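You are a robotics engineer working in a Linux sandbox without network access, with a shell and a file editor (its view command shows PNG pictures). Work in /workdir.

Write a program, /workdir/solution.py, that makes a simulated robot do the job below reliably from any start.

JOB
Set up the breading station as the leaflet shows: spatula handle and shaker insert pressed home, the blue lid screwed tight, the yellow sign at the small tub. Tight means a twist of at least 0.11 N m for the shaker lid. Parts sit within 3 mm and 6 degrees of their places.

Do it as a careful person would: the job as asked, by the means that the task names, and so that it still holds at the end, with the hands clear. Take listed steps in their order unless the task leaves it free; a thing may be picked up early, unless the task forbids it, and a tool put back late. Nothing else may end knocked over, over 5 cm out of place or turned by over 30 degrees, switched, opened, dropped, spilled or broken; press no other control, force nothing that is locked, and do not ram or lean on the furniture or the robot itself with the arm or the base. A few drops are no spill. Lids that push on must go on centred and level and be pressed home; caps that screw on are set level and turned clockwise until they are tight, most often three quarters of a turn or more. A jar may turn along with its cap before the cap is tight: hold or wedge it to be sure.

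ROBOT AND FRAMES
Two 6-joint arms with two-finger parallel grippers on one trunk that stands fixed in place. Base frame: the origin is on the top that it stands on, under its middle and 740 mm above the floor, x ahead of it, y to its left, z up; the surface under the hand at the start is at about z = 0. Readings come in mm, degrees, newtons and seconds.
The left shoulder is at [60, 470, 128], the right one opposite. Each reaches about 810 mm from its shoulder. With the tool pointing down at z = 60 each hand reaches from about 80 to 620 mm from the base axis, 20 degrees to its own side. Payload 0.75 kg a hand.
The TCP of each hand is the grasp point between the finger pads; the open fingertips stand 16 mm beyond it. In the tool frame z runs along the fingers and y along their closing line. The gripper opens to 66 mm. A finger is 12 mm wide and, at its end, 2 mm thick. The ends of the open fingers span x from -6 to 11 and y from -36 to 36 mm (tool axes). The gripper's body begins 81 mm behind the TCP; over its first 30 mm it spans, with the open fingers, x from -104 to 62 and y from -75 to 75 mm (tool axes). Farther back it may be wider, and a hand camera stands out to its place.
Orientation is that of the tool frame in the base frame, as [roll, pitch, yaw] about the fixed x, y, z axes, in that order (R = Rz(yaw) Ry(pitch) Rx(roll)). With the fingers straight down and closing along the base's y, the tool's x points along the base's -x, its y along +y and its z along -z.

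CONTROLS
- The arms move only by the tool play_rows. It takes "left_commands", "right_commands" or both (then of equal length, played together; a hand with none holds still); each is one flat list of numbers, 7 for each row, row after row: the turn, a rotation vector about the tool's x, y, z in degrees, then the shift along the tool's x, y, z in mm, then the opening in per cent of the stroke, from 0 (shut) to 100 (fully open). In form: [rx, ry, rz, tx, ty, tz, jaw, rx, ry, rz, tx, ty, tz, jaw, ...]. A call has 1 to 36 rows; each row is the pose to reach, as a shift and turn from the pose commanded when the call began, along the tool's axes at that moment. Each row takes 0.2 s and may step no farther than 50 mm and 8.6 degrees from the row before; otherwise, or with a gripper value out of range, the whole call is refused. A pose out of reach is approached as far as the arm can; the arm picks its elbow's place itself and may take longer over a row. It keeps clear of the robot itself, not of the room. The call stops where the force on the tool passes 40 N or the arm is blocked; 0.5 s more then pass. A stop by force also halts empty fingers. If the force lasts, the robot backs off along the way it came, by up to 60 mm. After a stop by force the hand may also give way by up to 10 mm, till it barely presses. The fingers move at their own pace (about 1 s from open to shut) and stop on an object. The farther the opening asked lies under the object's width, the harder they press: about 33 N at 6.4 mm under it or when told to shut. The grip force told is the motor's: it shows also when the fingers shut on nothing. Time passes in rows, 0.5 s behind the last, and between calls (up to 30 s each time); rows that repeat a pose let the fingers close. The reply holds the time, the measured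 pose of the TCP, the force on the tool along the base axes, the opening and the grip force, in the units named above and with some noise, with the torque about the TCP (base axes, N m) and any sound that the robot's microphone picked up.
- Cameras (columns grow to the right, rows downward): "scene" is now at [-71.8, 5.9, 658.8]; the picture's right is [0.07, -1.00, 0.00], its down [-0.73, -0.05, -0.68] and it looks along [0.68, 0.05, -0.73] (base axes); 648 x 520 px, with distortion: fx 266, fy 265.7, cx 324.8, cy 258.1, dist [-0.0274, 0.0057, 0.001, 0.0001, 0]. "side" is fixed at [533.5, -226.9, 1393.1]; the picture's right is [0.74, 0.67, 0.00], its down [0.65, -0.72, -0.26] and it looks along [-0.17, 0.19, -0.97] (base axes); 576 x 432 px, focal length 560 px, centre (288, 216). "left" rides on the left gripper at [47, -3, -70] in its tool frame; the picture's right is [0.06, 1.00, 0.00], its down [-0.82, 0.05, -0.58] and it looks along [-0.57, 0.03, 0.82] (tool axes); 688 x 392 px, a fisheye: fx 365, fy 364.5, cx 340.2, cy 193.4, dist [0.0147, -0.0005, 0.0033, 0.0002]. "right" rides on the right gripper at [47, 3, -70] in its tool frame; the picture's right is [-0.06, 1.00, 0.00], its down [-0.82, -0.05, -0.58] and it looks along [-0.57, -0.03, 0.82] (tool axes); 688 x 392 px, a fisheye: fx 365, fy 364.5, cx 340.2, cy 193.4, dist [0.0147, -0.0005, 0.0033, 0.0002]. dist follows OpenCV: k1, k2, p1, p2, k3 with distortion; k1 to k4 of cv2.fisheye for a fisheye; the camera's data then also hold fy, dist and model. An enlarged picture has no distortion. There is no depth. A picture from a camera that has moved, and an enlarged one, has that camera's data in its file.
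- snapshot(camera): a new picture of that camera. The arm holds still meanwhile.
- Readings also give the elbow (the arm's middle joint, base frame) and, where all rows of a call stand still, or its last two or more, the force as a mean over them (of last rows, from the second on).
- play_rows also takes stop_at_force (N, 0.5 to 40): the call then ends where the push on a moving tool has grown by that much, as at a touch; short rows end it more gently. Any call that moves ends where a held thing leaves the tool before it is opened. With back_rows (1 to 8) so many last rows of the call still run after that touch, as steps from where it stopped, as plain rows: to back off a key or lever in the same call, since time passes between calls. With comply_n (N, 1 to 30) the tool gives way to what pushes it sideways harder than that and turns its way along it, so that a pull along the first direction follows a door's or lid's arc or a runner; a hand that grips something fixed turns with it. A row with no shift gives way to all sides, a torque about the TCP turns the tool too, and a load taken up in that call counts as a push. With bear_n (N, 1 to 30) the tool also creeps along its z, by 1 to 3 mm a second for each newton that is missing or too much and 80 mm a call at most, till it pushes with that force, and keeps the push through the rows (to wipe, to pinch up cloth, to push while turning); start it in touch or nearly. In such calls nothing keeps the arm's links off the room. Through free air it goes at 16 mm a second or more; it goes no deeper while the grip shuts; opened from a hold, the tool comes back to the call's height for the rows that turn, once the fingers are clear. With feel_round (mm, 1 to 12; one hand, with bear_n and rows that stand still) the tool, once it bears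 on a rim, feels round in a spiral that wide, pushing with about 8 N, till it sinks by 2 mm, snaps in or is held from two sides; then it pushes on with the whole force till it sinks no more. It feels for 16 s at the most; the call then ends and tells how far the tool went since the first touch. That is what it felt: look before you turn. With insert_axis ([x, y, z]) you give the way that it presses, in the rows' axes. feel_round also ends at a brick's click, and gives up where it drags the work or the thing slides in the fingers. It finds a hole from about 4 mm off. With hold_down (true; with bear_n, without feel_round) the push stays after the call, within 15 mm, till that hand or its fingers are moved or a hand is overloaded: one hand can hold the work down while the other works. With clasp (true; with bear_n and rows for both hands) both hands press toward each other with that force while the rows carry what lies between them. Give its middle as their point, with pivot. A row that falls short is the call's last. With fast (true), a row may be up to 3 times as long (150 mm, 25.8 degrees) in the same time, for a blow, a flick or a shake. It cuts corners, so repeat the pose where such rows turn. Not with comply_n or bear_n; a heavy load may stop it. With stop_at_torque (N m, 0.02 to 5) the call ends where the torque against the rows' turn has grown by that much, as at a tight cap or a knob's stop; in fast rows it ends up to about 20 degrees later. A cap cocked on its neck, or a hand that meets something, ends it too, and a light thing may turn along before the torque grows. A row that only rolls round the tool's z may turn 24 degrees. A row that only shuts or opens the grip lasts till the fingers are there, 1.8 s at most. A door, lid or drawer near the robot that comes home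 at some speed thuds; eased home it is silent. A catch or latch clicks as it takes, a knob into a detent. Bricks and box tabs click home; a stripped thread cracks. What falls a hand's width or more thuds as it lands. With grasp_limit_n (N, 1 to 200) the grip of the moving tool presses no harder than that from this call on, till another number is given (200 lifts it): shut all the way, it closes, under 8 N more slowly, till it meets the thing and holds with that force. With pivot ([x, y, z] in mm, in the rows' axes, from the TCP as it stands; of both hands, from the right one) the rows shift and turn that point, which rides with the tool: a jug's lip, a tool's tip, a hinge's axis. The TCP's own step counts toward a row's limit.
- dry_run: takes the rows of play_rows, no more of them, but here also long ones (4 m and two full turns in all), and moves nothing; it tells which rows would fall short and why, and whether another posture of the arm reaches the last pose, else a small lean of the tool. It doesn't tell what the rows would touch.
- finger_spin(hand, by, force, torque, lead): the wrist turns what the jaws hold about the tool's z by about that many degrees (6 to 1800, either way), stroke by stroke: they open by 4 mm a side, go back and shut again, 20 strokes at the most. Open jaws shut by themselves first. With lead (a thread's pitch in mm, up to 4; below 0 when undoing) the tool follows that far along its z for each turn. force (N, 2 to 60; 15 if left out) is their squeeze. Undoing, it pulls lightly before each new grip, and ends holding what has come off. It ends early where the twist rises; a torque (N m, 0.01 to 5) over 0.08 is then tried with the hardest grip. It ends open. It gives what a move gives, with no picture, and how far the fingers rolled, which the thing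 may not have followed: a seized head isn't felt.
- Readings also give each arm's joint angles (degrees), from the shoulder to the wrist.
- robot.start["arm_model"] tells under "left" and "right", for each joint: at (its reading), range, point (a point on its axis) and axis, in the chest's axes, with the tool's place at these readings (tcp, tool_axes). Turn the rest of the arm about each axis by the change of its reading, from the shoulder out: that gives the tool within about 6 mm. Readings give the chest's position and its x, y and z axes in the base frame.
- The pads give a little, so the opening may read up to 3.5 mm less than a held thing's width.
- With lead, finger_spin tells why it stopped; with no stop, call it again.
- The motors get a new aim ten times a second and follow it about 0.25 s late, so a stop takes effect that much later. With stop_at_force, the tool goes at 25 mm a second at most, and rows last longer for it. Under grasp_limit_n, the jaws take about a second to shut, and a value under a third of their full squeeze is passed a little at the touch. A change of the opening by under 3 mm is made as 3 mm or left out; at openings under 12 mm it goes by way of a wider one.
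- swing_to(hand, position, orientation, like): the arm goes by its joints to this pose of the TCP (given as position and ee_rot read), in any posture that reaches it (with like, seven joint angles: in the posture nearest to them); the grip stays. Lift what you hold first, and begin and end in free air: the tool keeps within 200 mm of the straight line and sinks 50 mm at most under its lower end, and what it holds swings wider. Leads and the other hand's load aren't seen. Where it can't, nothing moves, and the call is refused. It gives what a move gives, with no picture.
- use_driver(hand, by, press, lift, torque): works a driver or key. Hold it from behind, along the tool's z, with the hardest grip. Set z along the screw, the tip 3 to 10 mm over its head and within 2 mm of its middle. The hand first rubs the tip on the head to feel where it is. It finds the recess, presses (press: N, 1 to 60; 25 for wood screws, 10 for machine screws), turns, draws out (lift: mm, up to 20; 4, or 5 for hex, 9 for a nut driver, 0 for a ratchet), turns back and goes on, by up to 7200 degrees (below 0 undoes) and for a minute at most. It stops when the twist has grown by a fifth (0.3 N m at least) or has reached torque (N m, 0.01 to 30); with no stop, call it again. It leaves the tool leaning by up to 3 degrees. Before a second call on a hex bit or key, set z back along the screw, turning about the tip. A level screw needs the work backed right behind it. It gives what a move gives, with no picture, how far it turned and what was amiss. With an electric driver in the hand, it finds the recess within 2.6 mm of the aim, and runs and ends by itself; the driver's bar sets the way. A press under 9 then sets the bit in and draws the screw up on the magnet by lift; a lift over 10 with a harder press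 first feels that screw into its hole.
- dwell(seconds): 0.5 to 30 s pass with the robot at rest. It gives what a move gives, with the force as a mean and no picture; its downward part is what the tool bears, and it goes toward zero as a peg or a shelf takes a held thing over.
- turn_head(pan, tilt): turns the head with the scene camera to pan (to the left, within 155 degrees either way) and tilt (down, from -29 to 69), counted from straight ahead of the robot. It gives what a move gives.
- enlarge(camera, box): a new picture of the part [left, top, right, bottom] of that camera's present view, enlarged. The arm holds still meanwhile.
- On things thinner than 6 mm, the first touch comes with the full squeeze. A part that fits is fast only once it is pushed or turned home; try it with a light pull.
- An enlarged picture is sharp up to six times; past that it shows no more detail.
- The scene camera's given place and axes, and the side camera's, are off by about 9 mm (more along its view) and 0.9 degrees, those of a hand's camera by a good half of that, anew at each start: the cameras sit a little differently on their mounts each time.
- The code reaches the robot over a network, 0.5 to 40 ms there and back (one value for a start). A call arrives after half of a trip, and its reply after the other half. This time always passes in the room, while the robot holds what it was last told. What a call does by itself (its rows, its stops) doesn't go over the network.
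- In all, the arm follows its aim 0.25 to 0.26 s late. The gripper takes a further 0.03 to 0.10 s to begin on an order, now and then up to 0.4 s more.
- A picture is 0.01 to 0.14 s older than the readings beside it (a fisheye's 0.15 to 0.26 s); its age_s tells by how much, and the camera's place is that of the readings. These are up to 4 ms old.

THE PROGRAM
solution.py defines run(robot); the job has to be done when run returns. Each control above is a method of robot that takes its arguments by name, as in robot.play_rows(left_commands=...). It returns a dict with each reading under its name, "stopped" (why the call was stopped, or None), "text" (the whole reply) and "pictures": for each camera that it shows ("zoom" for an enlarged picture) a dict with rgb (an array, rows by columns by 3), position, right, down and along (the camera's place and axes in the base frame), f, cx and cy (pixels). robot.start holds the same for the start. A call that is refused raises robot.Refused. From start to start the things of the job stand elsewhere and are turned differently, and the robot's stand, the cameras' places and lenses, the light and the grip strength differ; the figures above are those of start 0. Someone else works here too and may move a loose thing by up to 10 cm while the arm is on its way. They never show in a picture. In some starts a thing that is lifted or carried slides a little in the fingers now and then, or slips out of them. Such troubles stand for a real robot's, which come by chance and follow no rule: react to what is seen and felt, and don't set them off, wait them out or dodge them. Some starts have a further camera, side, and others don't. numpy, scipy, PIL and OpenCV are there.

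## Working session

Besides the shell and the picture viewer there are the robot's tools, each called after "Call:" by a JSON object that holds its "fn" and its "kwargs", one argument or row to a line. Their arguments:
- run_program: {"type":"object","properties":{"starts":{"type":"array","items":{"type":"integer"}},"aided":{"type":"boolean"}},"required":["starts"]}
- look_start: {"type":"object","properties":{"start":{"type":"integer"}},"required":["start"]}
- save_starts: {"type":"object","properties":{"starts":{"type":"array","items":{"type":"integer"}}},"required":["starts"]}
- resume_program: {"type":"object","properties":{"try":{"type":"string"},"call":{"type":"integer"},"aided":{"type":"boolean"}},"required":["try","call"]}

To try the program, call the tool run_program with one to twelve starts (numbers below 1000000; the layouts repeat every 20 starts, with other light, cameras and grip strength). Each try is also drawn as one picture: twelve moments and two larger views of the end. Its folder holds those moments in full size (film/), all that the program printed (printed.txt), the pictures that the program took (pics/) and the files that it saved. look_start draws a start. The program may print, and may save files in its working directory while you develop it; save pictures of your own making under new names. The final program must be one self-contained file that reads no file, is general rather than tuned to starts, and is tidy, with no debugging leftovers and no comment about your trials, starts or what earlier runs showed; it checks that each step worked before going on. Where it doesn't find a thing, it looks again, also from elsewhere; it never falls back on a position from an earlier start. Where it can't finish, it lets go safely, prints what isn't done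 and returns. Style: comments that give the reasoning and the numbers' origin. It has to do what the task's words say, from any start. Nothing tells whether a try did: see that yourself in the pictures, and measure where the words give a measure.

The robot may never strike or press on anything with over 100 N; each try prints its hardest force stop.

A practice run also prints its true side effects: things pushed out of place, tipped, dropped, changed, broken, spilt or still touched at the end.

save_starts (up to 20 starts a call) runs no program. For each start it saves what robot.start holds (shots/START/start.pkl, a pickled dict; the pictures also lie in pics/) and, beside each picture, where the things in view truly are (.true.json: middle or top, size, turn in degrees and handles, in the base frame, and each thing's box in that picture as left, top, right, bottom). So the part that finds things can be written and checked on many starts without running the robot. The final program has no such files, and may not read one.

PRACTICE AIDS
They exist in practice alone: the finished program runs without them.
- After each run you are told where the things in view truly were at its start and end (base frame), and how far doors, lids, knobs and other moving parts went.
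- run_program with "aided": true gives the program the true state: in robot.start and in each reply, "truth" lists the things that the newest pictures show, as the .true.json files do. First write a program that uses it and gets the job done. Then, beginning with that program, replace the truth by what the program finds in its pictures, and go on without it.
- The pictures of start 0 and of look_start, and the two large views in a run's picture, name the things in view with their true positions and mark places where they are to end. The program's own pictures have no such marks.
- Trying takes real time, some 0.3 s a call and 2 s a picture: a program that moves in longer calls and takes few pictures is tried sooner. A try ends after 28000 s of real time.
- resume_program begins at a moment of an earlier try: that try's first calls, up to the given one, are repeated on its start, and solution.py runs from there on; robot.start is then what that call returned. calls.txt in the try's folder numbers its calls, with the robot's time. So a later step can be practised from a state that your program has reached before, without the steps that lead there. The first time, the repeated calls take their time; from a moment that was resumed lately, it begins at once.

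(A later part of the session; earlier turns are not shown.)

```bash
cd /workdir; cat runs/004_start0/printed.txt | cut -c1-700; ls runs/004_start0/pics
```

```text
/workdir/runs/004_start0 ['.link', 'solution.py', 'printed.txt', 'pics'] True 2
['Refused', 'start']
time: 0.9
left_position: [339.3, 98.5, 221.7]
left_ee_rot: [178.8, -0.7, 179.7]
left_force: [1.2, 0.2, 0.9]
left_mean force: [0.51, 0.19, 0.45]
left_wrist_torque: [-0.09, 0.0, -0.04]
left_grip_width: 66.0
left_gripper_force: 0.1
left_joint angles: [53.1, 23.1, 0.0, 59.1, -0.1, 99.2, 52.8]
left_elbow: [162.8, 331.9, 381.1]
right_position: [322.0, -141.6, 222.9]
right_ee_rot: [-179.0, -0.9, -179.5]
right_force: [2.7, 3.3, 2.6]
right_mean force: [2.63, 3.11, 2.1]
right_wrist_torque: [-0.05, 0.08, 0.0]
right_grip_width: 66.0
right_gripper_force: 0.0
right_joint angles: [51.4, 12.9, 0.0, 74.2, 0.1, 94.2, 50.8]
right_elbow: [137.9, -371.9, 407.0]
right joints allow a turn about the tool's z of: [120.0, -220.0]
chest position: [-0.1, -0.0, 127.8]
chest axes: [[1.0, 0.0, 0.0], [0.0, 1.0, 0.0], [0.0, 0.0, 1.0]]
head pan, tilt: [3.8, 47.1]
dict_keys(['stopped', 'text', 'time', 'left_position', 'left_ee_rot', 'left_force', 'left_mean force', 'left_wrist_torque', 'left_grip_width', 'left_gripper_force', 'left_joint angles', 'left_elbow', 'right_position', 'right_ee_rot', 'right_force', 'right_mean force', 'right_wrist_torque', 'right_grip_width', 'right_gripper_force', 'right_joint angles', 'right_elbow', "right joints allow a turn about the tool's z of", 'chest position', 'chest axes', 'head pan, tilt', 'pictures'])
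1.9703757762908936
still 0.9 None [] [322.0, -141.6, 222.9] [-179.0, -0.9, -179.5] [2.7, 3.3, 2.6] [-0.05, 0.08, 0.0] 66.0 [51.4, 12.9, 0.0, 74.2, 0.1, 94.2, 50.8]
+x1 1.6 None [] [322.4, -141.2, 222.9] [-179.2, -0.8, -179.5] [4.8, 5.9, 3.8] [-0.04, 0.08, -0.01] 66.0 [51.4, 12.9, 0.0, 74.2, 0.1, 94.1, 50.8]
+x1 2.4 None [] [322.3, -141.2, 222.8] [-179.1, -0.8, -179.5] [5.9, 7.2, 3.5] [0.03, 0.0, 0.05] 66.0 [51.4, 12.9, 0.0, 74.2, 0.1, 94.1, 50.8]
+x1 3.1 None [] [321.9, -141.6, 221.7] [-179.0, -0.9, -179.5] [7.7, 8.3, 4.7] [-0.06, 0.02, 0.09] 66.0 [51.4, 12.9, 0.0, 74.4, 0.1, 94.1, 50.9]
+x1 3.8 None [] [321.4, -142.3, 221.1] [-178.9, -1.0, -179.5] [7.9, 8.4, 4.2] [-0.09, 0.14, 0.11] 66.0 [51.4, 12.9, 0.0, 74.6, 0.1, 94.1, 50.9]
+x1 4.5 None [] [319.8, -141.1, 219.5] [-178.8, -1.0, -179.4] [8.7, 9.6, 3.9] [-0.08, 0.12, 0.13] 66.0 [51.7, 12.9, 0.0, 74.8, 0.1, 93.9, 51.1]
+x1 5.3 None [] [318.7, -141.1, 218.8] [-178.8, -1.1, -179.5] [9.6, 9.2, 3.5] [-0.09, 0.1, 0.14] 66.0 [51.8, 12.7, 0.0, 75.1, 0.1, 93.8, 51.2]
-x1 6.0 None [] [318.6, -141.1, 218.8] [-178.8, -1.1, -179.5] [5.6, 6.0, 2.1] [0.02, 0.02, 0.1] 66.0 [51.8, 12.7, 0.0, 75.2, 0.1, 93.7, 51.2]
-x1 6.7 None [] [318.5, -141.1, 218.8] [-178.8, -1.1, -179.5] [4.1, 4.7, 0.7] [0.05, -0.01, 0.05] 66.0 [51.8, 12.7, 0.0, 75.2, 0.1, 93.7, 51.2]
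-x1 7.5 None [] [318.5, -141.2, 218.9] [-178.8, -1.1, -179.5] [1.2, 1.9, -2.4] [0.11, -0.1, 0.05] 66.0 [51.8, 12.7, 0.0, 75.2, 0.1, 93.7, 51.2]
-x1 8.2 None [] [318.3, -141.5, 219.0] [-178.7, -1.1, -179.5] [-3.7, -4.2, -4.1] [0.09, -0.07, -0.06] 66.0 [51.8, 12.7, 0.0, 75.2, 0.1, 93.9, 51.2]
-x1 8.9 None [] [318.3, -141.6, 219.3] [-178.7, -1.1, -179.5] [-5.5, -5.2, -5.1] [0.14, -0.07, -0.09] 66.0 [51.8, 12.7, 0.0, 75.1, 0.1, 93.9, 51.2]
-x1 9.7 None [] [319.0, -141.7, 220.4] [-178.8, -1.1, -179.5] [-6.2, -6.0, -6.5] [0.12, -0.07, -0.13] 66.0 [51.7, 12.7, 0.0, 74.9, 0.1, 94.0, 51.1]
+y1 10.4 None [] [319.1, -141.6, 220.9] [-178.8, -1.0, -179.5] [-5.0, -7.1, -5.3] [0.1, -0.09, -0.1] 66.0 [51.7, 12.7, 0.0, 74.8, 0.1, 94.1, 51.1]
+y1 11.1 None [] [319.5, -141.2, 222.1] [-179.0, -0.9, -179.5] [-7.1, -8.8, -6.5] [0.08, -0.09, -0.01] 66.0 [51.7, 12.7, 0.0, 74.6, 0.1, 94.1, 51.1]
+y1 11.8 None [] [319.9, -140.9, 223.0] [-179.1, -0.8, -179.5] [-8.0, -9.0, -5.5] [0.13, -0.09, -0.05] 66.0 [51.7, 12.7, 0.0, 74.4, 0.1, 94.2, 51.1]
+y1 12.6 None [] [320.2, -140.4, 222.7] [-179.0, -0.8, -179.5] [-7.7, -9.7, -5.5] [0.11, -0.07, 0.02] 66.0 [51.7, 12.9, 0.0, 74.3, 0.1, 94.2, 51.1]
+y1 13.3 None [] [320.7, -139.5, 222.4] [-179.0, -0.9, -179.5] [-7.4, -10.1, -7.0] [0.03, -0.03, 0.05] 66.0 [51.7, 13.1, 0.0, 73.9, 0.1, 94.3, 51.1]
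+y1 14.0 None [] [321.5, -138.9, 222.9] [-179.1, -0.8, -179.5] [-6.9, -10.9, -6.1] [0.15, -0.07, 0.1] 66.0 [51.7, 13.3, 0.0, 73.6, 0.1, 94.4, 51.1]
-y1 14.8 None [] [321.5, -138.9, 223.0] [-179.1, -0.8, -179.5] [-5.9, -8.6, -5.4] [0.04, 0.0, 0.04] 66.0 [51.7, 13.3, 0.0, 73.6, 0.1, 94.4, 51.1]
-y1 15.5 None [] [321.9, -138.4, 223.1] [-179.2, -0.7, -179.5] [-0.1, 0.3, 1.7] [-0.11, 0.05, -0.05] 66.0 [51.7, 13.3, 0.0, 73.6, 0.1, 94.3, 51.1]
-y1 16.2 None [] [321.9, -138.4, 223.0] [-179.2, -0.7, -179.5] [0.8, 1.7, 1.1] [0.04, -0.03, 0.0] 66.0 [51.7, 13.3, 0.0, 73.6, 0.1, 94.3, 51.1]
-y1 17.0 None [] [321.8, -138.4, 223.0] [-179.2, -0.7, -179.5] [3.6, 4.6, 4.0] [-0.02, 0.05, -0.03] 66.0 [51.7, 13.3, 0.0, 73.6, 0.1, 94.3, 51.1]
-y1 17.7 None [] [321.8, -138.5, 222.9] [-179.2, -0.7, -179.5] [4.1, 5.7, 3.9] [-0.05, 0.04, -0.07] 66.0 [51.7, 13.3, 0.0, 73.6, 0.1, 94.3, 51.1]
-y1 18.4 None [] [321.6, -138.8, 222.3] [-179.1, -0.8, -179.5] [5.0, 7.1, 4.3] [-0.03, 0.04, -0.07] 66.0 [51.7, 13.3, 0.0, 73.7, 0.1, 94.2, 51.1]
+z1 19.2 None [] [321.3, -138.8, 220.7] [-179.0, -0.9, -179.5] [6.3, 9.1, 4.9] [-0.09, 0.08, -0.09] 66.0 [51.7, 13.3, 0.0, 74.1, 0.1, 94.0, 51.1]
+z1 19.9 None [] [321.1, -139.1, 219.6] [-179.0, -0.9, -179.5] [5.8, 8.8, 4.2] [-0.06, 0.11, -0.08] 66.0 [51.7, 13.3, 0.0, 74.3, 0.1, 93.9, 51.1]
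+z1 20.6 None [] [321.4, -138.9, 219.2] [-179.0, -0.9, -179.5] [5.2, 8.5, 4.2] [-0.09, 0.06, -0.12] 66.0 [51.7, 13.2, 0.0, 74.4, 0.1, 93.7, 51.1]
+z1 21.4 None [] [321.5, -138.8, 219.1] [-179.1, -0.8, -179.5] [4.5, 8.5, 5.2] [-0.1, 0.07, -0.14] 66.0 [51.7, 13.2, 0.0, 74.4, 0.1, 93.6, 51.1]
+z1 22.1 None [] [321.6, -138.8, 218.3] [-179.1, -0.8, -179.5] [5.0, 7.0, 4.8] [-0.07, 0.11, -0.14] 66.0 [51.6, 13.2, 0.0, 74.6, 0.1, 93.4, 51.1]
+z1 22.8 None [] [321.8, -138.7, 217.5] [-179.1, -0.8, -179.5] [5.0, 8.1, 4.6] [-0.11, 0.12, -0.12] 66.0 [51.6, 13.2, 0.0, 74.7, 0.1, 93.3, 51.1]
-z1 23.5 None [] [321.5, -139.3, 216.0] [-179.0, -0.9, -179.5] [2.9, 5.9, 2.4] [-0.05, 0.07, -0.11] 66.0 [51.6, 13.2, 0.0, 75.0, 0.1, 93.1, 51.1]
-z1 24.3 None [] [321.4, -139.4, 216.0] [-179.0, -0.9, -179.5] [1.8, 4.4, 1.5] [0.1, -0.04, -0.13] 66.0 [51.6, 13.2, 0.0, 75.0, 0.1, 93.2, 51.1]
-z1 25.0 None [] [320.9, -140.0, 216.1] [-178.8, -1.1, -179.5] [-1.4, -0.9, -3.7] [0.12, -0.08, -0.1] 66.0 [51.6, 13.2, 0.0, 75.0, 0.1, 93.4, 51.1]
-z1 25.7 None [] [320.7, -140.4, 216.2] [-178.7, -1.1, -179.5] [-0.5, 0.6, -3.2] [0.13, -0.07, -0.12] 66.0 [51.6, 13.2, 0.0, 75.0, 0.1, 93.5, 51.1]
-z1 26.5 None [] [320.2, -141.1, 216.2] [-178.5, -1.3, -179.5] [-3.7, -2.5, -5.4] [0.12, -0.06, -0.1] 66.0 [51.6, 13.2, 0.0, 75.0, 0.1, 93.8, 51.1]
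-z1 27.2 None [] [320.1, -141.1, 218.3] [-178.5, -1.3, -179.5] [-4.6, -5.5, -5.9] [0.07, -0.04, -0.08] 66.0 [51.6, 13.2, 0.0, 74.7, 0.1, 94.1, 51.1]
55.39233446121216
{'stopped': None, 'text': 'right hand would fall short: row 1 (row 1: the arm is stretched; short by 207.0 mm and 0.0 degrees; no clear posture reaches the last pose from here)', 'right hand would fall short': 'row 1 (row 1: the arm is stretched; short by 207.0 mm and 0.0 degrees; no clear posture reaches the last pose from here)', 'pictures': {}}
time: 29.0
left_position: [338.8, 98.5, 221.4]
left_ee_rot: [178.7, -0.7, 179.7]
left_force: [0.3, -0.1, 0.3]
left_wrist_torque: [-0.07, -0.02, -0.03]
left_grip_width: 66.0
left_gripper_force: 0.1
left_joint angles: [53.2, 23.1, 0.0, 59.2, -0.2, 99.3, 52.8]
left_elbow: [162.8, 331.9, 381.1]
right_position: [397.0, -49.4, 187.3]
right_ee_rot: [-178.7, -1.1, -179.5]
right_force: [-10.6, -13.0, -5.4]
right_wrist_torque: [0.09, -0.05, 0.04]
right_grip_width: 66.0
right_gripper_force: 0.0
right_joint angles: [51.3, 48.5, 0.0, 21.1, 0.1, 112.2, 50.8]
right_elbow: [224.9, -263.9, 282.1]
chest position: [-0.1, -0.0, 127.8]
chest axes: [[1.0, 0.0, 0.0], [0.0, 1.0, 0.0], [0.0, 0.0, 1.0]]
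head pan, tilt: [3.8, 47.1]
dwell 30.6 None [] [397.8, -48.8, 189.4] [-179.0, -0.9, -179.5] [-10.2, -11.4, -5.1] [0.12, -0.05, 0.06] 66.0 [51.3, 48.5, 0.0, 20.7, 0.1, 112.2, 50.8]
taken dict_keys(['stopped', 'text', 'taken', 'pictures'])
65.68831443786621
2.05 times; it has an f, cx and cy of its own {'position': array([350.9, -45. , 261. ]), 'right': array([ 0.0531,  0.9984, -0.0175]), 'down': array([ 0.8258, -0.0341,  0.563 ]), 'along': array([ 0.5615, -0.0444, -0.8263]), 'f': 748.6, 'cx': 318.6, 'cy': 447.2, 'age_s': 0.192}
68.33857846260071
time: 31.8
left_position: [338.7, 98.5, 221.4]
left_ee_rot: [178.7, -0.7, 179.7]
left_force: [0.5, 0.1, -0.2]
left_wrist_torque: [-0.03, -0.01, -0.06]
left_grip_width: 66.0
left_gripper_force: 0.1
left_joint angles: [53.2, 23.1, 0.0, 59.2, -0.2, 99.3, 52.8]
left_elbow: [162.8, 331.9, 381.1]
right_position: [397.9, -48.8, 189.5]
right_ee_rot: [-179.0, -0.8, -179.5]
right_force: [-8.8, -10.9, -4.5]
right_wrist_torque: [0.07, -0.07, 0.06]
right_grip_width: 66.0
right_gripper_force: 0.1
right_joint angles: [51.3, 48.5, 0.0, 20.6, 0.1, 112.2, 50.8]
right_elbow: [224.9, -263.9, 282.1]
chest position: [-0.1, -0.0, 127.8]
chest axes: [[1.0, 0.0, 0.0], [0.0, 1.0, 0.0], [0.0, 0.0, 1.0]]
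head pan, tilt: [0.0, 54.9] dict_keys(['stopped', 'text', 'time', 'left_position', 'left_ee_rot', 'left_force', 'left_wrist_torque', 'left_grip_width', 'left_gripper_force', 'left_joint angles', 'left_elbow', 'right_position', 'right_ee_rot', 'right_force', 'right_wrist_torque', 'right_grip_width', 'right_gripper_force', 'right_joint angles', 'right_elbow', 'chest position', 'chest axes', 'head pan, tilt', 'pictures']) dict_keys([])
70.69982600212097
000_left.json
000_left.png
000_right.json
000_right.png
000_scene.json
000_scene.png
000_side.json
000_side.png
046_right.json
046_right.png
047_zoom.json
047_zoom.png
```

```bash
mkdir -p /workdir/src /workdir/dev; cd /workdir; cat > src/a_geom.py <<'E'
import cv2
import numpy as np
from scipy.spatial.transform import Rotation

X, Y, Z = np.eye(3)


# ---------------------------------------------------------------------------------------------
# Poses are 4 x 4 matrices in mm; angles are in degrees.
# ---------------------------------------------------------------------------------------------

def unit(v):
    v = np.asarray(v, float)
    return v / np.maximum(np.linalg.norm(v, axis=-1, keepdims=True), 1e-12)


def turn(vector):
    """Rotation matrix of a rotation vector in degrees."""
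    return cv2.Rodrigues(np.radians(np.asarray(vector, float)))[0]


def turn_of(matrix):
    return Rotation.from_matrix(matrix[:3, :3]).as_rotvec(degrees=True)


def pose(position=(0, 0, 0), rotation=(0, 0, 0)):
    out = np.eye(4)
    rotation = np.asarray(rotation, float)
    out[:3, :3] = rotation if rotation.ndim == 2 else turn(rotation)
    out[:3, 3] = position
    return out


def flat_pose(x, y, z, yaw):
    return pose((x, y, z), Z * yaw)


def inverse(frame):
    return pose(-frame[:3, :3].T @ frame[:3, 3], frame[:3, :3].T)


def apply(frame, points):
    return np.asarray(points, float) @ frame[:3, :3].T + frame[:3, 3]


def shifted(frame, shift):
    return pose(frame[:3, 3] + shift, frame[:3, :3])


def yaw_of(frame):
    return np.degrees(np.arctan2(frame[1, 0], frame[0, 0]))


def tilt_of(frame):
    return np.degrees(np.arccos(np.clip(frame[2, 2], -1, 1)))


def wrap(angle, period=360.0):
    return (np.asarray(angle) + period / 2) % period - period / 2


def difference(a, b):
    """Shift and turn (base axes) that take pose a to pose b."""
    return np.r_[b[:3, 3] - a[:3, 3], turn_of(b[:3, :3] @ a[:3, :3].T)]


def moved(frame, step):
    """The pose shifted by step[:3] and turned about its own origin by step[3:] (base axes)."""
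    return pose(frame[:3, 3] + step[:3], turn(step[3:]) @ frame[:3, :3])


def between(a, b, share):
    return moved(a, difference(a, b) * share)


def tool_down(position, yaw=0.0, lean=0.0):
    """Fingers down, the camera side facing away from the heading yaw; lean tips the fingers toward it."""
    return pose(position, turn(Z * yaw) @ turn(Y * (180.0 - lean)))


class Kinematics:
    """One arm as six joints: heading, shoulder, elbow, forearm roll, wrist pitch, wrist roll."""

    def __init__(self, model, chest):
        real = [0, 1, 3, 4, 5, 6]  # the third entry of the readings is a placeholder
        points = np.array(model["point"], float)
        self.sign = np.where([1, 0, 0, 1, 0, 1], np.sign(model["axis"][0][2]), 1.0)
        self.limits = np.sort(np.array(model["range"], float)[real] * self.sign[:, None], axis=1)
        self.shoulder = points[1] + chest
        upper = points[3] - points[1]
        self.upper = np.linalg.norm(upper)
        self.crook = np.degrees(np.arccos(upper[2] / self.upper))
        heading = turn(Z * model["at"][0] * self.sign[0]) @ X
        self.crook = np.copysign(self.crook, upper @ heading) - model["at"][1]
        self.fore = np.linalg.norm(points[5] - points[3])
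        self.hand = np.linalg.norm(np.array(model["tcp"]) - points[5])

    def chain(self, q):
        """Tool pose, and a point on each joint's axis with that axis."""
        heading = turn(Z * q[0])
        elbow = self.shoulder + heading @ turn(Y * (q[1] + self.crook)) @ Z * self.upper
        fore = heading @ turn(Y * (q[1] + q[2] - 90))
        wrist = elbow + fore[:, 0] * self.fore
        rolled = fore @ turn(X * q[3])
        hand = rolled @ turn(Y * q[4]) @ turn(X * q[5])
        tool = pose(wrist + hand[:, 0] * self.hand, np.c_[-hand[:, 2], hand[:, 1], hand[:, 0]])
        points = np.array([self.shoulder, self.shoulder, elbow, wrist, wrist, wrist])
        axes = np.array([Z, heading[:, 1], heading[:, 1], fore[:, 0], rolled[:, 1], hand[:, 0]])
        return tool, points, axes

    def tool(self, q):
        return self.chain(q)[0]

    def jacobian(self, q):
        """Tool shift (mm) and turn (degrees) for one degree of each joint."""
        tool, points, axes = self.chain(q)
        return np.r_[np.radians(np.cross(axes, tool[:3, 3] - points)).T, axes.T]

    def joints(self, tool):
        """Joint angles with the elbow up and the wrist bent forward, or None beyond the arm's length."""
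        wrist = tool[:3, 3] - tool[:3, 2] * self.hand - self.shoulder
        span = np.linalg.norm(wrist)
        if not 50 < span < self.upper + self.fore:
            return None
        at_shoulder = np.arccos((self.upper ** 2 + span ** 2 - self.fore ** 2) / (2 * self.upper * span))
        at_elbow = np.arccos((self.upper ** 2 + self.fore ** 2 - span ** 2) / (2 * self.upper * self.fore))
        q0 = np.degrees(np.arctan2(wrist[1], wrist[0]))
        q1 = np.degrees(np.arccos(wrist[2] / span) - at_shoulder) - self.crook
        q2 = 180 - np.degrees(at_elbow) + self.crook
        m = (turn(Z * q0) @ turn(Y * (q1 + q2 - 90))).T @ np.c_[tool[:3, 2], tool[:3, 1], -tool[:3, 0]]
        wrist_angles = [np.arctan2(m[1, 0], -m[2, 0]), np.arccos(np.clip(m[0, 0], -1, 1)),
                        np.arctan2(m[0, 1], m[0, 2])]
        return np.r_[q0, q1, q2, np.degrees(wrist_angles)]
E
cat > dev/t1.py <<'E'
import sys,pickle
exec(open('/workdir/src/a_geom.py').read())
for s in [0,3,9]:
  d=pickle.load(open(f'/workdir/shots/{s}/start.pkl','rb'))
  for h in ['left','right']:
    k=Kinematics(d['arm_model'][h],np.array([0,0,128.]))
    q=np.array(d['arm_model'][h]['at'])[[0,1,3,4,5,6]]*k.sign
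    T=pose(d[h+'_position'],Rotation.from_euler('xyz',d[h+'_ee_rot'],degrees=True).as_matrix())
    print(k.upper,k.crook,k.fore,k.hand,difference(k.tool(q),T).round(2),(k.joints(T)-q).round(2), k.limits.T.tolist() if s==0 else '')
    p=d['pictures'][h]; C=pose(p['position'],np.c_[p['right'],p['down'],p['along']])
    print((inverse(T)@C).round(3)[:3].tolist())
print(tool_down((0,0,0),0,30).round(2))
E
python3 dev/t1.py
```

```text
305.91820802299424 11.216151390230014 299.98748307221086 199.76060672715226 [ 0.07  0.01 -0.07 -0.01 -0.02  0.03] [ 0.   -0.01  0.03  0.01 -0.04 -0.02] [[-175.0, -104.0, 2.0, -175.0, -105.0, -175.0], [175.0, 70.0, 178.0, 175.0, 126.0, 175.0]]
[[0.059, -0.817, -0.574, 47.183], [0.998, 0.047, 0.035, -2.599], [-0.001, -0.575, 0.818, -69.93]]
305.87971492075116 11.218007268521273 300.06709249766124 199.75299747438083 [ 0.23  0.2   0.16 -0.03 -0.03 -0.03] [ 0.01  0.07 -0.13 -0.04  0.06  0.04] [[-175.0, -104.0, 2.0, -175.0, -105.0, -175.0], [175.0, 70.0, 178.0, 175.0, 126.0, 175.0]]
[[-0.062, -0.817, -0.574, 48.086], [0.998, -0.051, -0.034, 2.773], [-0.001, -0.575, 0.818, -70.913]]
305.9238794210089 11.216653628513365 300.00608327165634 199.73887954026375 [-0.03  0.12  0.08  0.04 -0.03  0.07] [-0.01 -0.02  0.01  0.04  0.01 -0.09] 
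[[0.058, -0.817, -0.574, 46.992], [0.998, 0.048, 0.033, -2.905], [0.0, -0.575, 0.818, -70.011]]
305.87639660490316 11.215085423925576 299.9916832180519 199.7445618784151 [-0.08  0.07  0.08  0.05 -0.06 -0.03] [ 0.03 -0.07  0.09 -0.03 -0.1   0.05] 
[[-0.061, -0.817, -0.573, 46.805], [0.998, -0.05, -0.035, 3.367], [0.0, -0.575, 0.818, -70.783]]
305.87425520955503 11.218699694221225 300.04587982506945 199.73334724076497 [-0.04 -0.13  0.03  0.02 -0.05  0.08] [-0.03 -0.04  0.04  0.02 -0.05 -0.12] 
[[0.059, -0.817, -0.574, 47.603], [0.998, 0.048, 0.034, -2.461], [-0.0, -0.575, 0.818, -69.789]]
305.92615121953855 11.229166580613173 299.9827995069051 199.73547506639875 [ 0.16  0.04  0.01 -0.   -0.04  0.01] [ 0.01  0.01 -0.01 -0.03 -0.03 -0.01] 
[[-0.061, -0.817, -0.574, 47.897], [0.998, -0.05, -0.034, 2.209], [-0.001, -0.575, 0.818, -71.471]]
[[-0.87  0.    0.5   0.  ]
 [ 0.    1.    0.    0.  ]
 [-0.5   0.   -0.87  0.  ]
 [ 0.    0.    0.    1.  ]]
```

```bash
cd /workdir; cat > dev/collect.py <<'E'
import pickle, time
class Log:
    def __init__(s, robot): s.r=robot; s.start=robot.start; s.Refused=robot.Refused; s.log=[('start',{},robot.start)]
    def __getattr__(s, name):
        f=getattr(s.r,name)
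        def g(**k):
            r=f(**k); s.log.append((name,k,r)); return r
        return g
    def save(s): pickle.dump(s.log,open('log.pkl','wb'))
def read_pose(r,h): return pose(r[h+'_position'],Rotation.from_euler('xyz',r[h+'_ee_rot'],degrees=True).as_matrix())
def run(robot0):
    robot=Log(robot0)
    K={h:Kinematics(robot.start['arm_model'][h],np.array([0,0,128.])) for h in ['left','right']}
    cmd={h:pose(np.array(robot.start[h+'_position'])+[0,0,3],tool_down((0,0,0))[:3,:3]) for h in K}
    jaw={'left':100,'right':100}
    def go(**tg):
        n=1
        qs={h:(K[h].joints(cmd[h]),K[h].joints(T)) for h,T in tg.items()}
        while True:
            paths={h:[K[h].tool(a+(b-a)*t) for t in np.linspace(0,1,n+1)] for h,(a,b) in qs.items()}
            ds=np.array([difference(p[i],p[i+1]) for p in paths.values() for i in range(n)])
            if np.linalg.norm(ds[:,:3],axis=1).max()<48 and np.linalg.norm(ds[:,3:],axis=1).max()<8.4: break
            n+=1
        kw={}
        for h,p in paths.items():
            rows=[]
            for T in p[1:]+p[-1:]*3:
                D=inverse(cmd[h])@T; rows+=list(turn_of(D))+list(D[:3,3])+[jaw[h]]
            kw[h+'_commands']=[float(v) for v in rows]; cmd[h]=p[-1]
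        r=robot.play_rows(**kw)
        for h in tg: print(h,r['stopped'],difference(cmd[h],read_pose(r,h)).round(1),(K[h].joints(read_pose(r,h))-qs[h][1]).round(2),qs[h][1].round(0))
        return r
    park={'left':tool_down((220,520,260),15),'right':tool_down((220,-520,260),-15)}
    for h in K:
        T=shifted(cmd[h],[0,0,30])
        robot.swing_to(hand=h,position=list(T[:3,3]),orientation=[180,0,180]); cmd[h]=T
    go(**park)
    robot.turn_head(pan=5,tilt=55)
    p=robot.snapshot(camera='scene')['pictures']['scene']
    tr={t['name']:t for t in robot.start['truth']}
    def box(p,c,r):
        d=np.array(c)-p['position']; z=d@p['along']; u=p['cx']+p['f']*(d@p['right'])/z; v=p['cy']+p['f']*(d@p['down'])/z
        w=p['f']*r/z; H,W=p['rgb'].shape[:2]
        return [int(max(0,u-w)),int(max(0,v-w*.8)),int(min(W,u+w)),int(min(H,v+w*.8))]
    B=np.array(tr['breading board']['centre']); U=np.array(tr['utensil tray']['centre']); Tt=np.array(tr['tub tray']['centre'])
    for c,r in [(B,190),(B+[60,0,0],130),(B+[-60,0,0],130),(U,230),(Tt,230),(tr['spatula head']['centre'],110),(tr['shaker insert']['centre'],110),(tr['spatula handle']['centre'],130),(tr['mayo sign']['centre'],110)]:
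        robot.enlarge(camera='scene',box=box(p,c,r))
    if 'side' in robot.start['pictures']:
        for c,r in [(B,210),(U,210),(Tt,210)]:
            robot.enlarge(camera='side',box=box(robot.start['pictures']['side'],c,r))
    rng=np.random.default_rng(int(abs(U[0]*7+U[1])))
    for h,tray,sg in [('right',U,-1),('left',Tt,1)]:
        k=0
        while k<18:
            onb=k>=6
            c=(B+[0,0,-15]+rng.uniform(-80,80,3)*[1,1,0]) if onb else tray*[1,1,0]+rng.uniform(-80,80,3)*[1,1,0]
            az=np.degrees(np.arctan2(*(c-K[h].shoulder)[[1,0]]))
            R=(pose(rotation=Z*az)@pose(rotation=-Y*rng.uniform(-5,35))@pose(rotation=X*rng.uniform(-10,10))@tool_down((0,0,0),rng.uniform(-110,110)))
            T=shifted(R,c-R[:3,:3]@(np.array([47,0,-70])+np.array([-.57,0,.82])*rng.uniform(200,330)))
            q=K[h].joints(T)
            if q is None or (q<K[h].limits[:,0]+4).any() or (q>K[h].limits[:,1]-4).any() or q[2]<22: continue
            if T[2,3]<(215 if (h=='right' and k<8) else 120) or T[0,3]>450: continue
            if k==6 and h=='right' and T[1,3]<-120: continue
            if k>6 and h=='right' and T[1,3]<-120: continue
            k+=1
            go(**{h:T}); robot.snapshot(camera=h)
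        T=shifted(cmd[h],[0,0,0]); 
        go(**{h:tool_down((300,sg*100,260),-sg*50)})
        for j in [0,50,100]:
            jaw[h]=j; robot.play_rows(**{h+'_commands':[0,0,0,0,0,0,j]*2}); robot.snapshot(camera=h)
        go(**{h:park[h]})
    robot.save()
E
cat src/a_geom.py dev/collect.py > solution.py
```

```text
(no output)
```

Call:
{"fn": "run_program", "kwargs": {
  "starts": [0,17,12,9],
  "aided": true
}}

```text
start 0: the program ran to its end; ended at 155 s after 105 calls; force stops 0; side effects: none; picture: runs/005_start0/film.png
truly, at the start (base frame, mm): breading board middle [373.0, 67.0, 27.0], turned -90.0 degrees; small breading tub middle [269.0, 415.0, 26.0], turned -77.0 degrees; mayo sign middle [287.0, 296.0, 25.0], turned -77.0 degrees; large breading tub middle [432.0, 443.0, 29.0], turned -77.0 degrees; crumbs sign middle [365.0, 314.0, 25.0], turned -77.0 degrees; crumb sifter middle [439.0, -214.0, 33.0], turned -75.0 degrees; spatula head middle [364.0, -344.0, 42.0], turned -75.0 degrees; herb shaker middle [317.0, -225.0, 50.0], turned -75.0 degrees; spatula handle middle [484.0, -321.0, 89.0], turned -75.0 degrees; shaker insert middle [238.0, -251.0, 10.0], turned -75.0 degrees; shaker lid middle [269.0, -346.0, 17.0], turned -75.0 degrees; utensil tray middle [368.0, -279.0, 22.0], turned -75.0 degrees; breading station leaflet middle [623.0, 67.0, 133.0], turned -90.0 degrees; tub tray middle [367.0, 392.0, 7.0], turned -77.0 degrees
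truly, at the end (base frame, mm): breading board middle [373.0, 67.0, 27.0], turned -90.0 degrees; small breading tub middle [269.0, 415.0, 26.0], turned -77.0 degrees; mayo sign middle [287.0, 296.0, 25.0], turned -77.0 degrees; large breading tub middle [432.0, 443.0, 29.0], turned -77.0 degrees; crumbs sign middle [365.0, 314.0, 25.0], turned -77.0 degrees; crumb sifter middle [439.0, -214.0, 33.0], turned -75.0 degrees; spatula head middle [364.0, -344.0, 42.0], turned -75.0 degrees; herb shaker middle [317.0, -225.0, 50.0], turned -75.0 degrees; spatula handle middle [484.0, -321.0, 89.0], turned -75.0 degrees; shaker insert middle [238.0, -251.0, 10.0], turned -75.0 degrees; shaker lid middle [269.0, -346.0, 17.0], turned -75.0 degrees; tub tray middle [367.0, 392.0, 7.0], turned -77.0 degrees; utensil tray middle [368.0, -279.0, 22.0], turned -75.0 degrees
ne [  4.1   1.9 -13.2  -1.5   0.9   0.2] [-0.26  1.74 -0.06 -0.11  0.03 -0.49] [ 57.  18.  60.  -0. 102.   7.]
right None [ 0.9  0.2 -1.7  0.1  0.4 -0. ] [ 0.17  0.36  0.13 -0.02 -0.09  0.17] [-17. -36. 116.   0. 100.  -2.]
left None [-0.5  1.4 -2.  -0.2  0.3  0.9] [ 0.4   0.22  0.17 -0.2  -0.06 -0.48] [ -6. -14. 117.   6.  74. 119.]
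left None [-1.1 -0.3 -4.1 -0.3  0.8 -0.6] [0.03 0.6  0.26 0.02 0.01 0.6 ] [ 25. -22. 129.  -6.  67. 106.]
left None [-3.5  3.7 -6.6  0.5  1.2 -0.1] [ 0.36  0.19  0.93 -0.27  0.14  0.59] [ -31.   -7.  111.    9.   67. -123.]
left None [-0.2 -1.6 -3.9  0.1  0.8 -0.3] [-0.4   0.84  0.11  0.01 -0.15 -0.04] [ -7. -27. 133.  -6.  67.  29.]
left None [-5.4  3.4 -6.2  0.6  1.2  0. ] [ 0.09  0.04  1.11 -0.28  0.15  0.17] [ -36.  -12.  121.   14.   66. -101.]
left None [ 0.2  1.5 -2.1  0.5  0.8  0.5] [ 0.4   0.55 -0.11 -0.1   0.47 -0.11] [-42. -46. 149.  -0.  48. -64.]
left None [ -0.6   3.9 -11.3   1.3   0.8   0. ] [ 0.16  0.28  1.61  0.05 -0.42  0.16] [ -57.   32.   54.   -1.   88. -117.]
left None [ -2.2  -2.4 -14.6   0.9   1.6   0.1] [-0.38  1.7   0.02 -0.03  0.15 -0.57] [-40.   7. 103.   5.  39. 110.]
left None [ 0.4  4.6 -9.2  1.3  0.5 -0.3] [ 0.25  0.11  1.64 -0.14 -0.38  0.49] [-76.  24.  66.   4.  94. -59.]
left None [-2.3 -0.3 -6.1  0.7  1.1 -0.1] [-0.26  0.9   0.11  0.04  0.3  -0.19] [-33. -10. 121. -12.  55.  78.]
left None [-4.2  4.9 -8.9  1.   1.1  0.2] [ 0.1   0.15  1.28  0.    0.03 -0.07] [-43.   9.  98.   6.  55.  55.]
left None [ 1.9  2.7 -7.8  0.9  1.1  0.6] [ 0.43  1.02 -0.27 -0.22  0.63 -0.01] [-47.   8. 103.   7.  40. 102.]
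left None [-0.4  5.1 -9.3  1.1  1.  -0.1] [ 0.38  0.34  1.24 -0.09 -0.12  0.44] [-51.  26.  67.   8.  87.  51.]
left None [  1.9   1.2 -14.    1.6   1.   -0.3] [ 0.28  1.88 -0.05  0.03  0.13  0.59] [-59.  19.  82.  -5.  84. -14.]
left None [  0.2   2.5 -12.9   1.1   1.5   0.2] [ 0.25  1.53  0.32  0.15  0.   -0.03] [-31.   9.  95. -10.  70.  47.]
left None [-2.5  4.2 -9.2  1.   1.2  0.6] [ 0.21  0.44  0.97 -0.12  0.19 -0.37] [-44.  21.  77.   8.  76.  99.]
left None [ 1.4  2.  -4.8  1.2  0.8  0.2] [ 0.41  1.08 -0.17  0.09  0.44  0.25] [-50. -23. 132.   8.  52.  26.]
left None [-2.8  6.6 -9.2  1.3  0.9  0.1] [ 0.35  0.2   1.2  -0.13  0.13  0.42] [-50. -10. 125.  11.  36.  35.]
left None [ 0.7  3.4 -8.6  1.2  0.7  0.1] [ 0.3   0.17  1.43  0.03 -0.19  0.21] [-57.  18.  60.   0. 102.  -7.]
left None [ 0.3 -2.4 -2.7 -0.2  0.7 -0.3] [-0.84  0.3   0.36  0.02  0.05 -0.54] [ 17. -36. 116.  -0. 100.   2.]

start 17: the program ran to its end; ended at 157 s after 105 calls; force stops 0; side effects: none; picture: runs/005_start17/film.png
truly, at the start (base frame, mm): breading board middle [336.0, 67.0, 27.0], turned -179.0 degrees; small breading tub middle [286.0, 468.0, 26.0], turned -87.0 degrees; mayo sign middle [283.0, 347.0, 25.0], turned -87.0 degrees; large breading tub middle [451.0, 467.0, 29.0], turned -87.0 degrees; crumbs sign middle [363.0, 352.0, 25.0], turned -87.0 degrees; crumb sifter middle [434.0, -173.0, 33.0], turned -76.0 degrees; spatula head middle [357.0, -302.0, 42.0], turned -76.0 degrees; herb shaker middle [312.0, -182.0, 50.0], turned -76.0 degrees; spatula handle middle [477.0, -281.0, 89.0], turned -76.0 degrees; shaker insert middle [233.0, -206.0, 10.0], turned -76.0 degrees; shaker lid middle [262.0, -302.0, 17.0], turned -76.0 degrees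; utensil tray middle [362.0, -237.0, 22.0], turned -76.0 degrees; breading station leaflet middle [623.0, 67.0, 133.0], turned -90.0 degrees; tub tray middle [378.0, 428.0, 7.0], turned -87.0 degrees
truly, at the end (base frame, mm): breading board middle [336.0, 67.0, 27.0], turned -179.0 degrees; small breading tub middle [286.0, 468.0, 26.0], turned -87.0 degrees; mayo sign middle [283.0, 347.0, 25.0], turned -87.0 degrees; large breading tub middle [451.0, 467.0, 29.0], turned -87.0 degrees; crumbs sign middle [363.0, 352.0, 25.0], turned -87.0 degrees; crumb sifter middle [434.0, -173.0, 33.0], turned -76.0 degrees; spatula head middle [357.0, -302.0, 42.0], turned -76.0 degrees; herb shaker middle [312.0, -182.0, 50.0], turned -76.0 degrees; spatula handle middle [477.0, -281.0, 89.0], turned -76.0 degrees; shaker insert middle [233.0, -206.0, 10.0], turned -76.0 degrees; shaker lid middle [262.0, -302.0, 17.0], turned -76.0 degrees; tub tray middle [378.0, 428.0, 7.0], turned -87.0 degrees; utensil tray middle [362.0, -237.0, 22.0], turned -76.0 degrees
2.    1.2   0. ] [-0.21  1.29  1.08 -0.03 -0.05 -0.22] [ 57.  18.  60.  -0. 102.   7.]
right None [ 1.9  0.2 -1.8  0.3  0.7 -0.1] [ 0.17  0.74 -0.07  0.08  0.04  0.28] [-17. -36. 116.   0. 100.  -2.]
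left None [-3.2  2.  -1.3  0.   0.4 -0.1] [ 0.41 -0.46  0.52 -0.12  0.29  0.49] [-14. -30. 135.  -1.  68. -82.]
left None [-3.1 -3.2 -7.6 -0.5  1.6  0.3] [-0.76  0.61  0.79  0.11  0.29 -1.12] [  9. -35. 132.   3.  66.  89.]
left None [-2.   3.2 -5.3  0.7  0.8 -0. ] [0.21 0.17 0.85 0.19 0.03 0.2 ] [-33. -22. 119.  -0.  81. -50.]
left None [-0.5 -0.  -2.7  0.1  0.7 -0.1] [-0.13  0.53  0.07  0.18  0.1  -0.06] [  7. -22. 126.  -9.  76.  20.]
left None [-0.3  2.2 -3.4 -0.1  0.4 -0.1] [ 0.67  0.12  0.58 -0.22 -0.47  0.81] [-27. -22. 126.   5.  79. -72.]
left None [-1.2  0.2 -2.   0.1  0.4  0.5] [-0.    0.12  0.29 -0.1   0.06 -0.47] [-26. -41. 133.   9.  84.   7.]
left None [-5.8  0.4 -7.4  0.7  0.8 -0.2] [-0.54  0.09  1.1   0.49 -0.34 -0.47] [-22. -10. 125. -27.  45. 116.]
left None [-2.6  4.1 -8.1  1.2  0.7 -0.1] [-0.02  0.32  1.05  0.12 -0.01  0.1 ] [-55.  18.  85.  -5.  74.  54.]
left None [-2.5 -1.7 -7.   1.1  0.9 -0.6] [-0.51  1.05  0.08  0.02  0.26  0.11] [-47.  -8. 110.   3.  67.   2.]
left None [-0.7  4.7 -9.4  1.4  0.7 -0. ] [ 0.24  0.5   0.93 -0.04  0.17  0.26] [-63.  -5. 109.  -2.  56. -86.]
left None [  2.2   2.  -10.3   1.5   0.8   0.3] [ 0.52  1.34  0.11 -0.45  0.15  0.55] [-68.  -9. 122.  14.  37. -99.]
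left None [ 18.6  30.9 -17.2  -0.1  -2.5  -5.4] [ 3.35 -5.34 10.83  0.36 -7.78  7.47] [ -80.    9.   88.   13.   65. -127.]
left None [ 25.4  23.  -18.9  -0.   -2.3  -5.2] [ 5.65 -1.99  5.82 -1.62 -3.93 12.05] [-72.  -8. 105.  -3.  64. -96.]
left None [ 19.8  21.6 -13.8  -0.4  -1.9  -4.5] [ 2.45 -3.64  8.61  1.6  -6.17  6.74] [-69.  29.  62.   0.  90. -72.]
left None [ 33.1  27.2 -18.8  -0.1  -2.1  -5.2] [ 7.25 -2.42  6.08  0.29 -4.14 12.54] [-75. -12. 113.  -1.  72. -59.]
left None [25.7  3.1 -9.6 -0.3 -1.4 -4.8] [ 2.78  3.87 -3.8  -2.22  0.47  8.67] [-39.  17.  88. -14.  57. 129.]
left None [ 39.2  12.3 -16.8  -0.6  -1.8  -5. ] [ 5.7   3.79 -1.09 -0.68 -3.95 11.18] [-43.  -3. 105.  -3.  72.  26.]
left None [ 37.7  24.8 -19.7  -0.1  -2.4  -5.3] [ 13.63   0.55   4.08 -15.96  -2.82  31.21] [-72. -24. 139.  -2.  34. -53.]
left None [ 20.1  13.8 -11.1  -0.5  -1.9  -4.8] [ 2.63 -1.75  4.78  1.2  -4.54  7.59] [-57.  18.  60.   0. 102.  -7.]
left None [ 62.4  17.2 -19.9  -1.7  -1.7  -5.4] [ 1.33 11.25 -3.63 -2.18 -8.59  6.67] [ 17. -36. 116.  -0. 100.   2.]

start 12: the program ran to its end; ended at 166 s after 105 calls; force stops 0; side effects: none; picture: runs/005_start12/film.png
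truly, at the start (base frame, mm): breading board middle [373.0, 117.0, 27.0], turned -90.0 degrees; small breading tub middle [250.0, 494.0, 26.0], turned -78.0 degrees; mayo sign middle [265.0, 375.0, 25.0], turned -78.0 degrees; large breading tub middle [414.0, 518.0, 29.0], turned -78.0 degrees; crumbs sign middle [343.0, 391.0, 25.0], turned -78.0 degrees; crumb sifter middle [438.0, -160.0, 33.0], turned -71.0 degrees; spatula head middle [374.0, -296.0, 42.0], turned -71.0 degrees; herb shaker middle [318.0, -181.0, 50.0], turned -71.0 degrees; spatula handle middle [492.0, -263.0, 89.0], turned -71.0 degrees; shaker insert middle [241.0, -213.0, 10.0], turned -71.0 degrees; shaker lid middle [280.0, -305.0, 17.0], turned -71.0 degrees; utensil tray middle [373.0, -231.0, 22.0], turned -71.0 degrees; breading station leaflet middle [623.0, 117.0, 133.0], turned -90.0 degrees; tub tray middle [347.0, 468.0, 7.0], turned -78.0 degrees
truly, at the end (base frame, mm): breading board middle [373.0, 117.0, 27.0], turned -90.0 degrees; small breading tub middle [250.0, 494.0, 26.0], turned -78.0 degrees; mayo sign middle [265.0, 375.0, 25.0], turned -78.0 degrees; large breading tub middle [414.0, 518.0, 29.0], turned -78.0 degrees; crumbs sign middle [343.0, 391.0, 25.0], turned -78.0 degrees; crumb sifter middle [438.0, -160.0, 33.0], turned -71.0 degrees; spatula head middle [374.0, -296.0, 42.0], turned -71.0 degrees; herb shaker middle [318.0, -181.0, 50.0], turned -71.0 degrees; spatula handle middle [492.0, -263.0, 89.0], turned -71.0 degrees; shaker insert middle [241.0, -213.0, 10.0], turned -71.0 degrees; shaker lid middle [280.0, -305.0, 17.0], turned -71.0 degrees; tub tray middle [347.0, 468.0, 7.0], turned -78.0 degrees; utensil tray middle [373.0,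 -231.0, 22.0], turned -71.0 degrees
1.4   1.2   0.1] [-0.44  1.75 -0.01  0.21  0.04 -0.5 ] [ 57.  18.  60.  -0. 102.   7.]
right None [-0.   0.3 -1.4  0.1  0.7  0.1] [ 0.25  0.4   0.05 -0.13  0.25  0.13] [-17. -36. 116.   0. 100.  -2.]
left None [-0.3  0.9 -2.3  0.3  0.3 -0.2] [ 0.07  0.27  0.16  0.15 -0.05  0.22] [ -20.  -25.  135.   -8.   52. -109.]
left None [-1.1 -1.3 -2.7  0.2  0.9  0.2] [-0.37  0.73  0.   -0.07  0.21 -0.56] [-17. -27. 136.   6.  68. -83.]
left None [-3.7 -3.9 -5.3 -0.8  1.1  0. ] [-0.25  0.11  0.78  0.21  0.33 -0.46] [ 39. -26. 135. -16.  58. 140.]
left None [-5.7  0.3 -6.9 -0.5  1.1  0.4] [ 0.46  0.1   1.14 -0.    0.02  0.09] [ 25.  -6. 110. -11.  69. 140.]
left None [-0.8  1.3 -4.3  0.5  0.8  0.1] [ 0.23  0.53  0.3  -0.17  0.08  0.17] [ -40.  -30.  132.   11.   63. -129.]
left None [-5.1 -2.5 -5.7 -0.3  1.  -0. ] [-0.23  0.08  1.1   0.16 -0.13 -0.27] [ 22. -17. 130.  -7.  67.  76.]
left None [-1.6  5.4 -9.7  1.2  0.6 -0.4] [ 0.14  0.36  1.34 -0.23 -0.36  0.57] [-70.  13.  94.   2.  66. -94.]
left None [-2.   2.7 -9.5  1.4  0.7 -0.1] [-0.16  0.98  0.6   0.32 -0.02 -0.13] [-54.  -0. 111.  -9.  63. -91.]
left None [ -0.3   2.5 -12.1   1.3   0.7   0.2] [ 0.07  0.17  1.85  0.12 -0.53 -0.04] [ -58.   39.   38.   -3.   90. -117.]
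left None [ -4.4  -1.1 -11.    1.    0.9   0.1] [-0.56  0.89  1.03 -0.15 -0.57 -0.64] [-54.   5.  93.   2.  86. -38.]
left None [-3.9  0.4 -9.3  1.   1.1 -0.1] [-0.3   0.75  0.6   0.1   0.18 -0.23] [-38.  19.  83.   2.  73. 117.]
left None [  1.7   0.8 -10.8   1.6   0.5   0.2] [ 0.19  1.2   0.2   0.19  0.26 -0.04] [ -69.   -5.  106.   -1.   48. -109.]
left None [-3.8  4.3 -8.4  1.1  0.7  0.3] [-0.13 -0.06  1.48  0.13 -0.18 -0.44] [-55.  10.  89.  -4.  66. -73.]
left None [ -1.9  -1.9 -10.5   1.1   1.4  -0.1] [-0.51  1.34  0.18  0.3   0.15 -0.54] [-33.  -4. 107.  -7.  60.  85.]
left None [-1.   4.5 -7.5  1.1  0.7 -0.1] [ 0.21  0.24  1.05 -0.26 -0.03  0.31] [-67.  25.  73.   5.  81. -87.]
left None [ -2.3   0.4 -11.6   1.1   1.3   0. ] [-0.2   1.29  0.23  0.14  0.15 -0.37] [-43.  -1. 119.   1.  26. 115.]
left None [-4.5  1.1 -7.5  0.7  1.  -0.5] [-0.23  0.4   0.89 -0.13 -0.09  0.25] [-40.   7. 100.   6.  69.  51.]
left None [-0.9 -0.8 -6.6  1.1  0.9 -0.8] [-0.44  1.09  0.06  0.4   0.21  0.31] [-32. -13. 116.  -2.  66.  34.]
left None [ -0.4   3.9 -10.2   1.1   0.8  -0.2] [ 0.26 -0.15  2.23 -0.06 -0.67  0.45] [-57.  18.  60.   0. 102.  -7.]
left None [ 1.  -1.4 -2.6 -0.2  0.6  0. ] [-0.58  0.41  0.27  0.02 -0.08 -0.58] [ 17. -36. 116.  -0. 100.   2.]

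start 9: the program ran to its end; ended at 140 s after 105 calls; force stops 0; side effects: none; picture: runs/005_start9/film.png
truly, at the start (base frame, mm): breading board middle [373.0, -33.0, 27.0], turned -90.0 degrees; small breading tub middle [242.0, 334.0, 26.0], turned -75.0 degrees; mayo sign middle [264.0, 216.0, 25.0], turned -75.0 degrees; large breading tub middle [404.0, 369.0, 29.0], turned -75.0 degrees; crumbs sign middle [341.0, 237.0, 25.0], turned -75.0 degrees; crumb sifter middle [432.0, -290.0, 33.0], turned -83.0 degrees; spatula head middle [340.0, -409.0, 42.0], turned -83.0 degrees; herb shaker middle [310.0, -284.0, 50.0], turned -83.0 degrees; spatula handle middle [462.0, -402.0, 89.0], turned -83.0 degrees; shaker insert middle [228.0, -299.0, 10.0], turned -83.0 degrees; shaker lid middle [246.0, -398.0, 17.0], turned -83.0 degrees; tub tray middle [341.0, 315.0, 7.0], turned -75.0 degrees; utensil tray middle [353.0, -345.0, 22.0], turned -83.0 degrees
truly, at the end (base frame, mm): breading board middle [373.0, -33.0, 27.0], turned -90.0 degrees; small breading tub middle [242.0, 334.0, 26.0], turned -75.0 degrees; mayo sign middle [264.0, 216.0, 25.0], turned -75.0 degrees; large breading tub middle [404.0, 369.0, 29.0], turned -75.0 degrees; crumbs sign middle [341.0, 237.0, 25.0], turned -75.0 degrees; crumb sifter middle [432.0, -290.0, 33.0], turned -83.0 degrees; spatula head middle [340.0, -409.0, 42.0], turned -83.0 degrees; herb shaker middle [310.0, -284.0, 50.0], turned -83.0 degrees; spatula handle middle [462.0, -402.0, 89.0], turned -83.0 degrees; shaker insert middle [228.0, -299.0, 10.0], turned -83.0 degrees; shaker lid middle [246.0, -398.0, 17.0], turned -83.0 degrees; tub tray middle [341.0, 315.0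, 7.0], turned -75.0 degrees; utensil tray middle [353.0, -345.0, 22.0], turned -83.0 degrees
0.06  0.07  0.15 -0.27] [-17. -36. 116.   0. 100.  -2.]
left None [-1.6  1.2 -1.3  0.3  0.6 -0. ] [ 0.11  0.12  0.07 -0.4   0.36  0.4 ] [-52. -23. 136.  18.  61. -74.]
left None [-3.9 -1.2 -8.3  0.1  1.6  0.1] [-0.45  0.65  0.93  0.32 -0.1  -0.59] [  3. -26. 129.  -9.  64.  78.]
left None [-3.9  1.4 -5.7 -0.2  1.  -0.1] [ 0.42  0.27  0.93 -0.15 -0.17  0.56] [  1. -14. 121.  -7.  74.  66.]
left None [-1.9  3.8 -7.   0.7  0.7 -0.3] [ 0.19  0.26  1.05  0.14 -0.29  0.47] [-40.   5. 100.  -7.  76. -89.]
left None [-2.2 -0.1 -8.   0.9  1.1 -0.1] [-0.36  1.1   0.23  0.3   0.02 -0.37] [-32.  -5. 118. -11.  58. -74.]
left None [ 0.6  0.7 -4.   0.5  0.7  0.6] [ 0.49  0.8   0.1  -0.33 -0.08 -0.05] [-57. -27. 131.  11.  68. -63.]
left None [  0.1   4.7 -10.    1.8   0.5  -0.2] [ 0.23  0.55  0.68 -0.35  0.51  0.69] [ -75.    9.   95.   16.   51. -118.]
left None [ -2.1   0.1 -11.    1.2   1.3   0.1] [-0.22  1.36  0.05  0.04  0.41 -0.36] [-46.  -2. 117.   6.  34.  34.]
left None [ -1.3   2.5 -10.5   1.2   0.9  -0.6] [ 0.13  0.46  1.04 -0.29 -0.14  0.75] [-58.  32.  57.  10.  81.  20.]
left None [ 92.   24.9 -15.7  11.6  -3.1 -34.8] [10.45 -0.97  4.43 -1.42 -2.88 46.06] [ -87.   36.   48.   14.   89. -110.]
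left None [114.5 -24.9  -4.9  11.5  -2.8 -34.3] [ 12.06  24.44 -41.51  -5.19  26.61  48.39] [ -75.   18.   81.    4.   62. -104.]
left None [107.3 -71.8  -3.4  -2.5  -2.8  -7.9] [  7.18  31.3  -54.64   1.25  18.69  16.64] [-70.  22.  73.   4.  85. -49.]
left None [103.   27.9 -22.8  21.9  -1.9 -62.4] [ 12.53  23.96 -41.67  -5.62  29.01  79.73] [ -75.   31.   57.   11.   76. -116.]
left None [-100.5 -162.2   23.3    6.1   21.6   85.6] [ -26.12   36.37  -72.22   23.19   50.65 -120.23] [-36.  19.  87. -18.  54.  84.]
left None [153.7 -19.7 -30.   30.4  -4.3 -61.6] [ 17.65  42.16 -70.77 -10.24  46.65  89.56] [ -80.   13.   86.   15.   58. -126.]
left None [142.7  30.7 -51.1  31.3  -3.5 -61.5] [ 18.26  27.06 -41.19 -11.39  42.06  87.25] [ -81.   18.   87.   12.   47. -103.]
left None [ 88.3 -19.4 -46.9   5.8  -6.8 -39.7] [  4.28  23.63 -35.04   9.32  11.95  45.76] [-68.  36.  52.  -2.  92. -55.]
left None [-64.6 -52.5 -31.2   5.6   2.3  78.3] [-12.12  21.67 -35.5   11.51  24.39 -88.69] [-52.  39.  50.  -4.  80.  80.]
left None [  36.6 -140.3 -159.2    3.6   -6.1   -3.3] [ -6.94  42.94 -45.24   7.31   2.5   -1.74] [-57.  18.  60.   0. 102.  -7.]
left None [  57.3 -138.8 -141.8    2.6   -6.    -3.7] [-43.71  13.42  18.69   5.4  -36.35 -42.16] [ 17. -36. 116.  -0. 100.   2.]
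```

```bash
cd /workdir; ls runs; ls -la --time-style=full-iso runs/*/log.pkl
```

```text
002_start1
003_start9
004_start0
005_start0
005_start12
005_start17
005_start9
-rw-r--r-- 1 agent agent 50092607 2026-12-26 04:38:02.141526506 +0000 runs/005_start0/log.pkl
-rw-r--r-- 1 agent agent 50096651 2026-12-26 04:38:18.621526506 +0000 runs/005_start12/log.pkl
-rw-r--r-- 1 agent agent 50091270 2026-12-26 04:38:07.565526506 +0000 runs/005_start17/log.pkl
-rw-r--r-- 1 agent agent 50094509 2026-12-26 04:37:44.677526506 +0000 runs/005_start9/log.pkl
```

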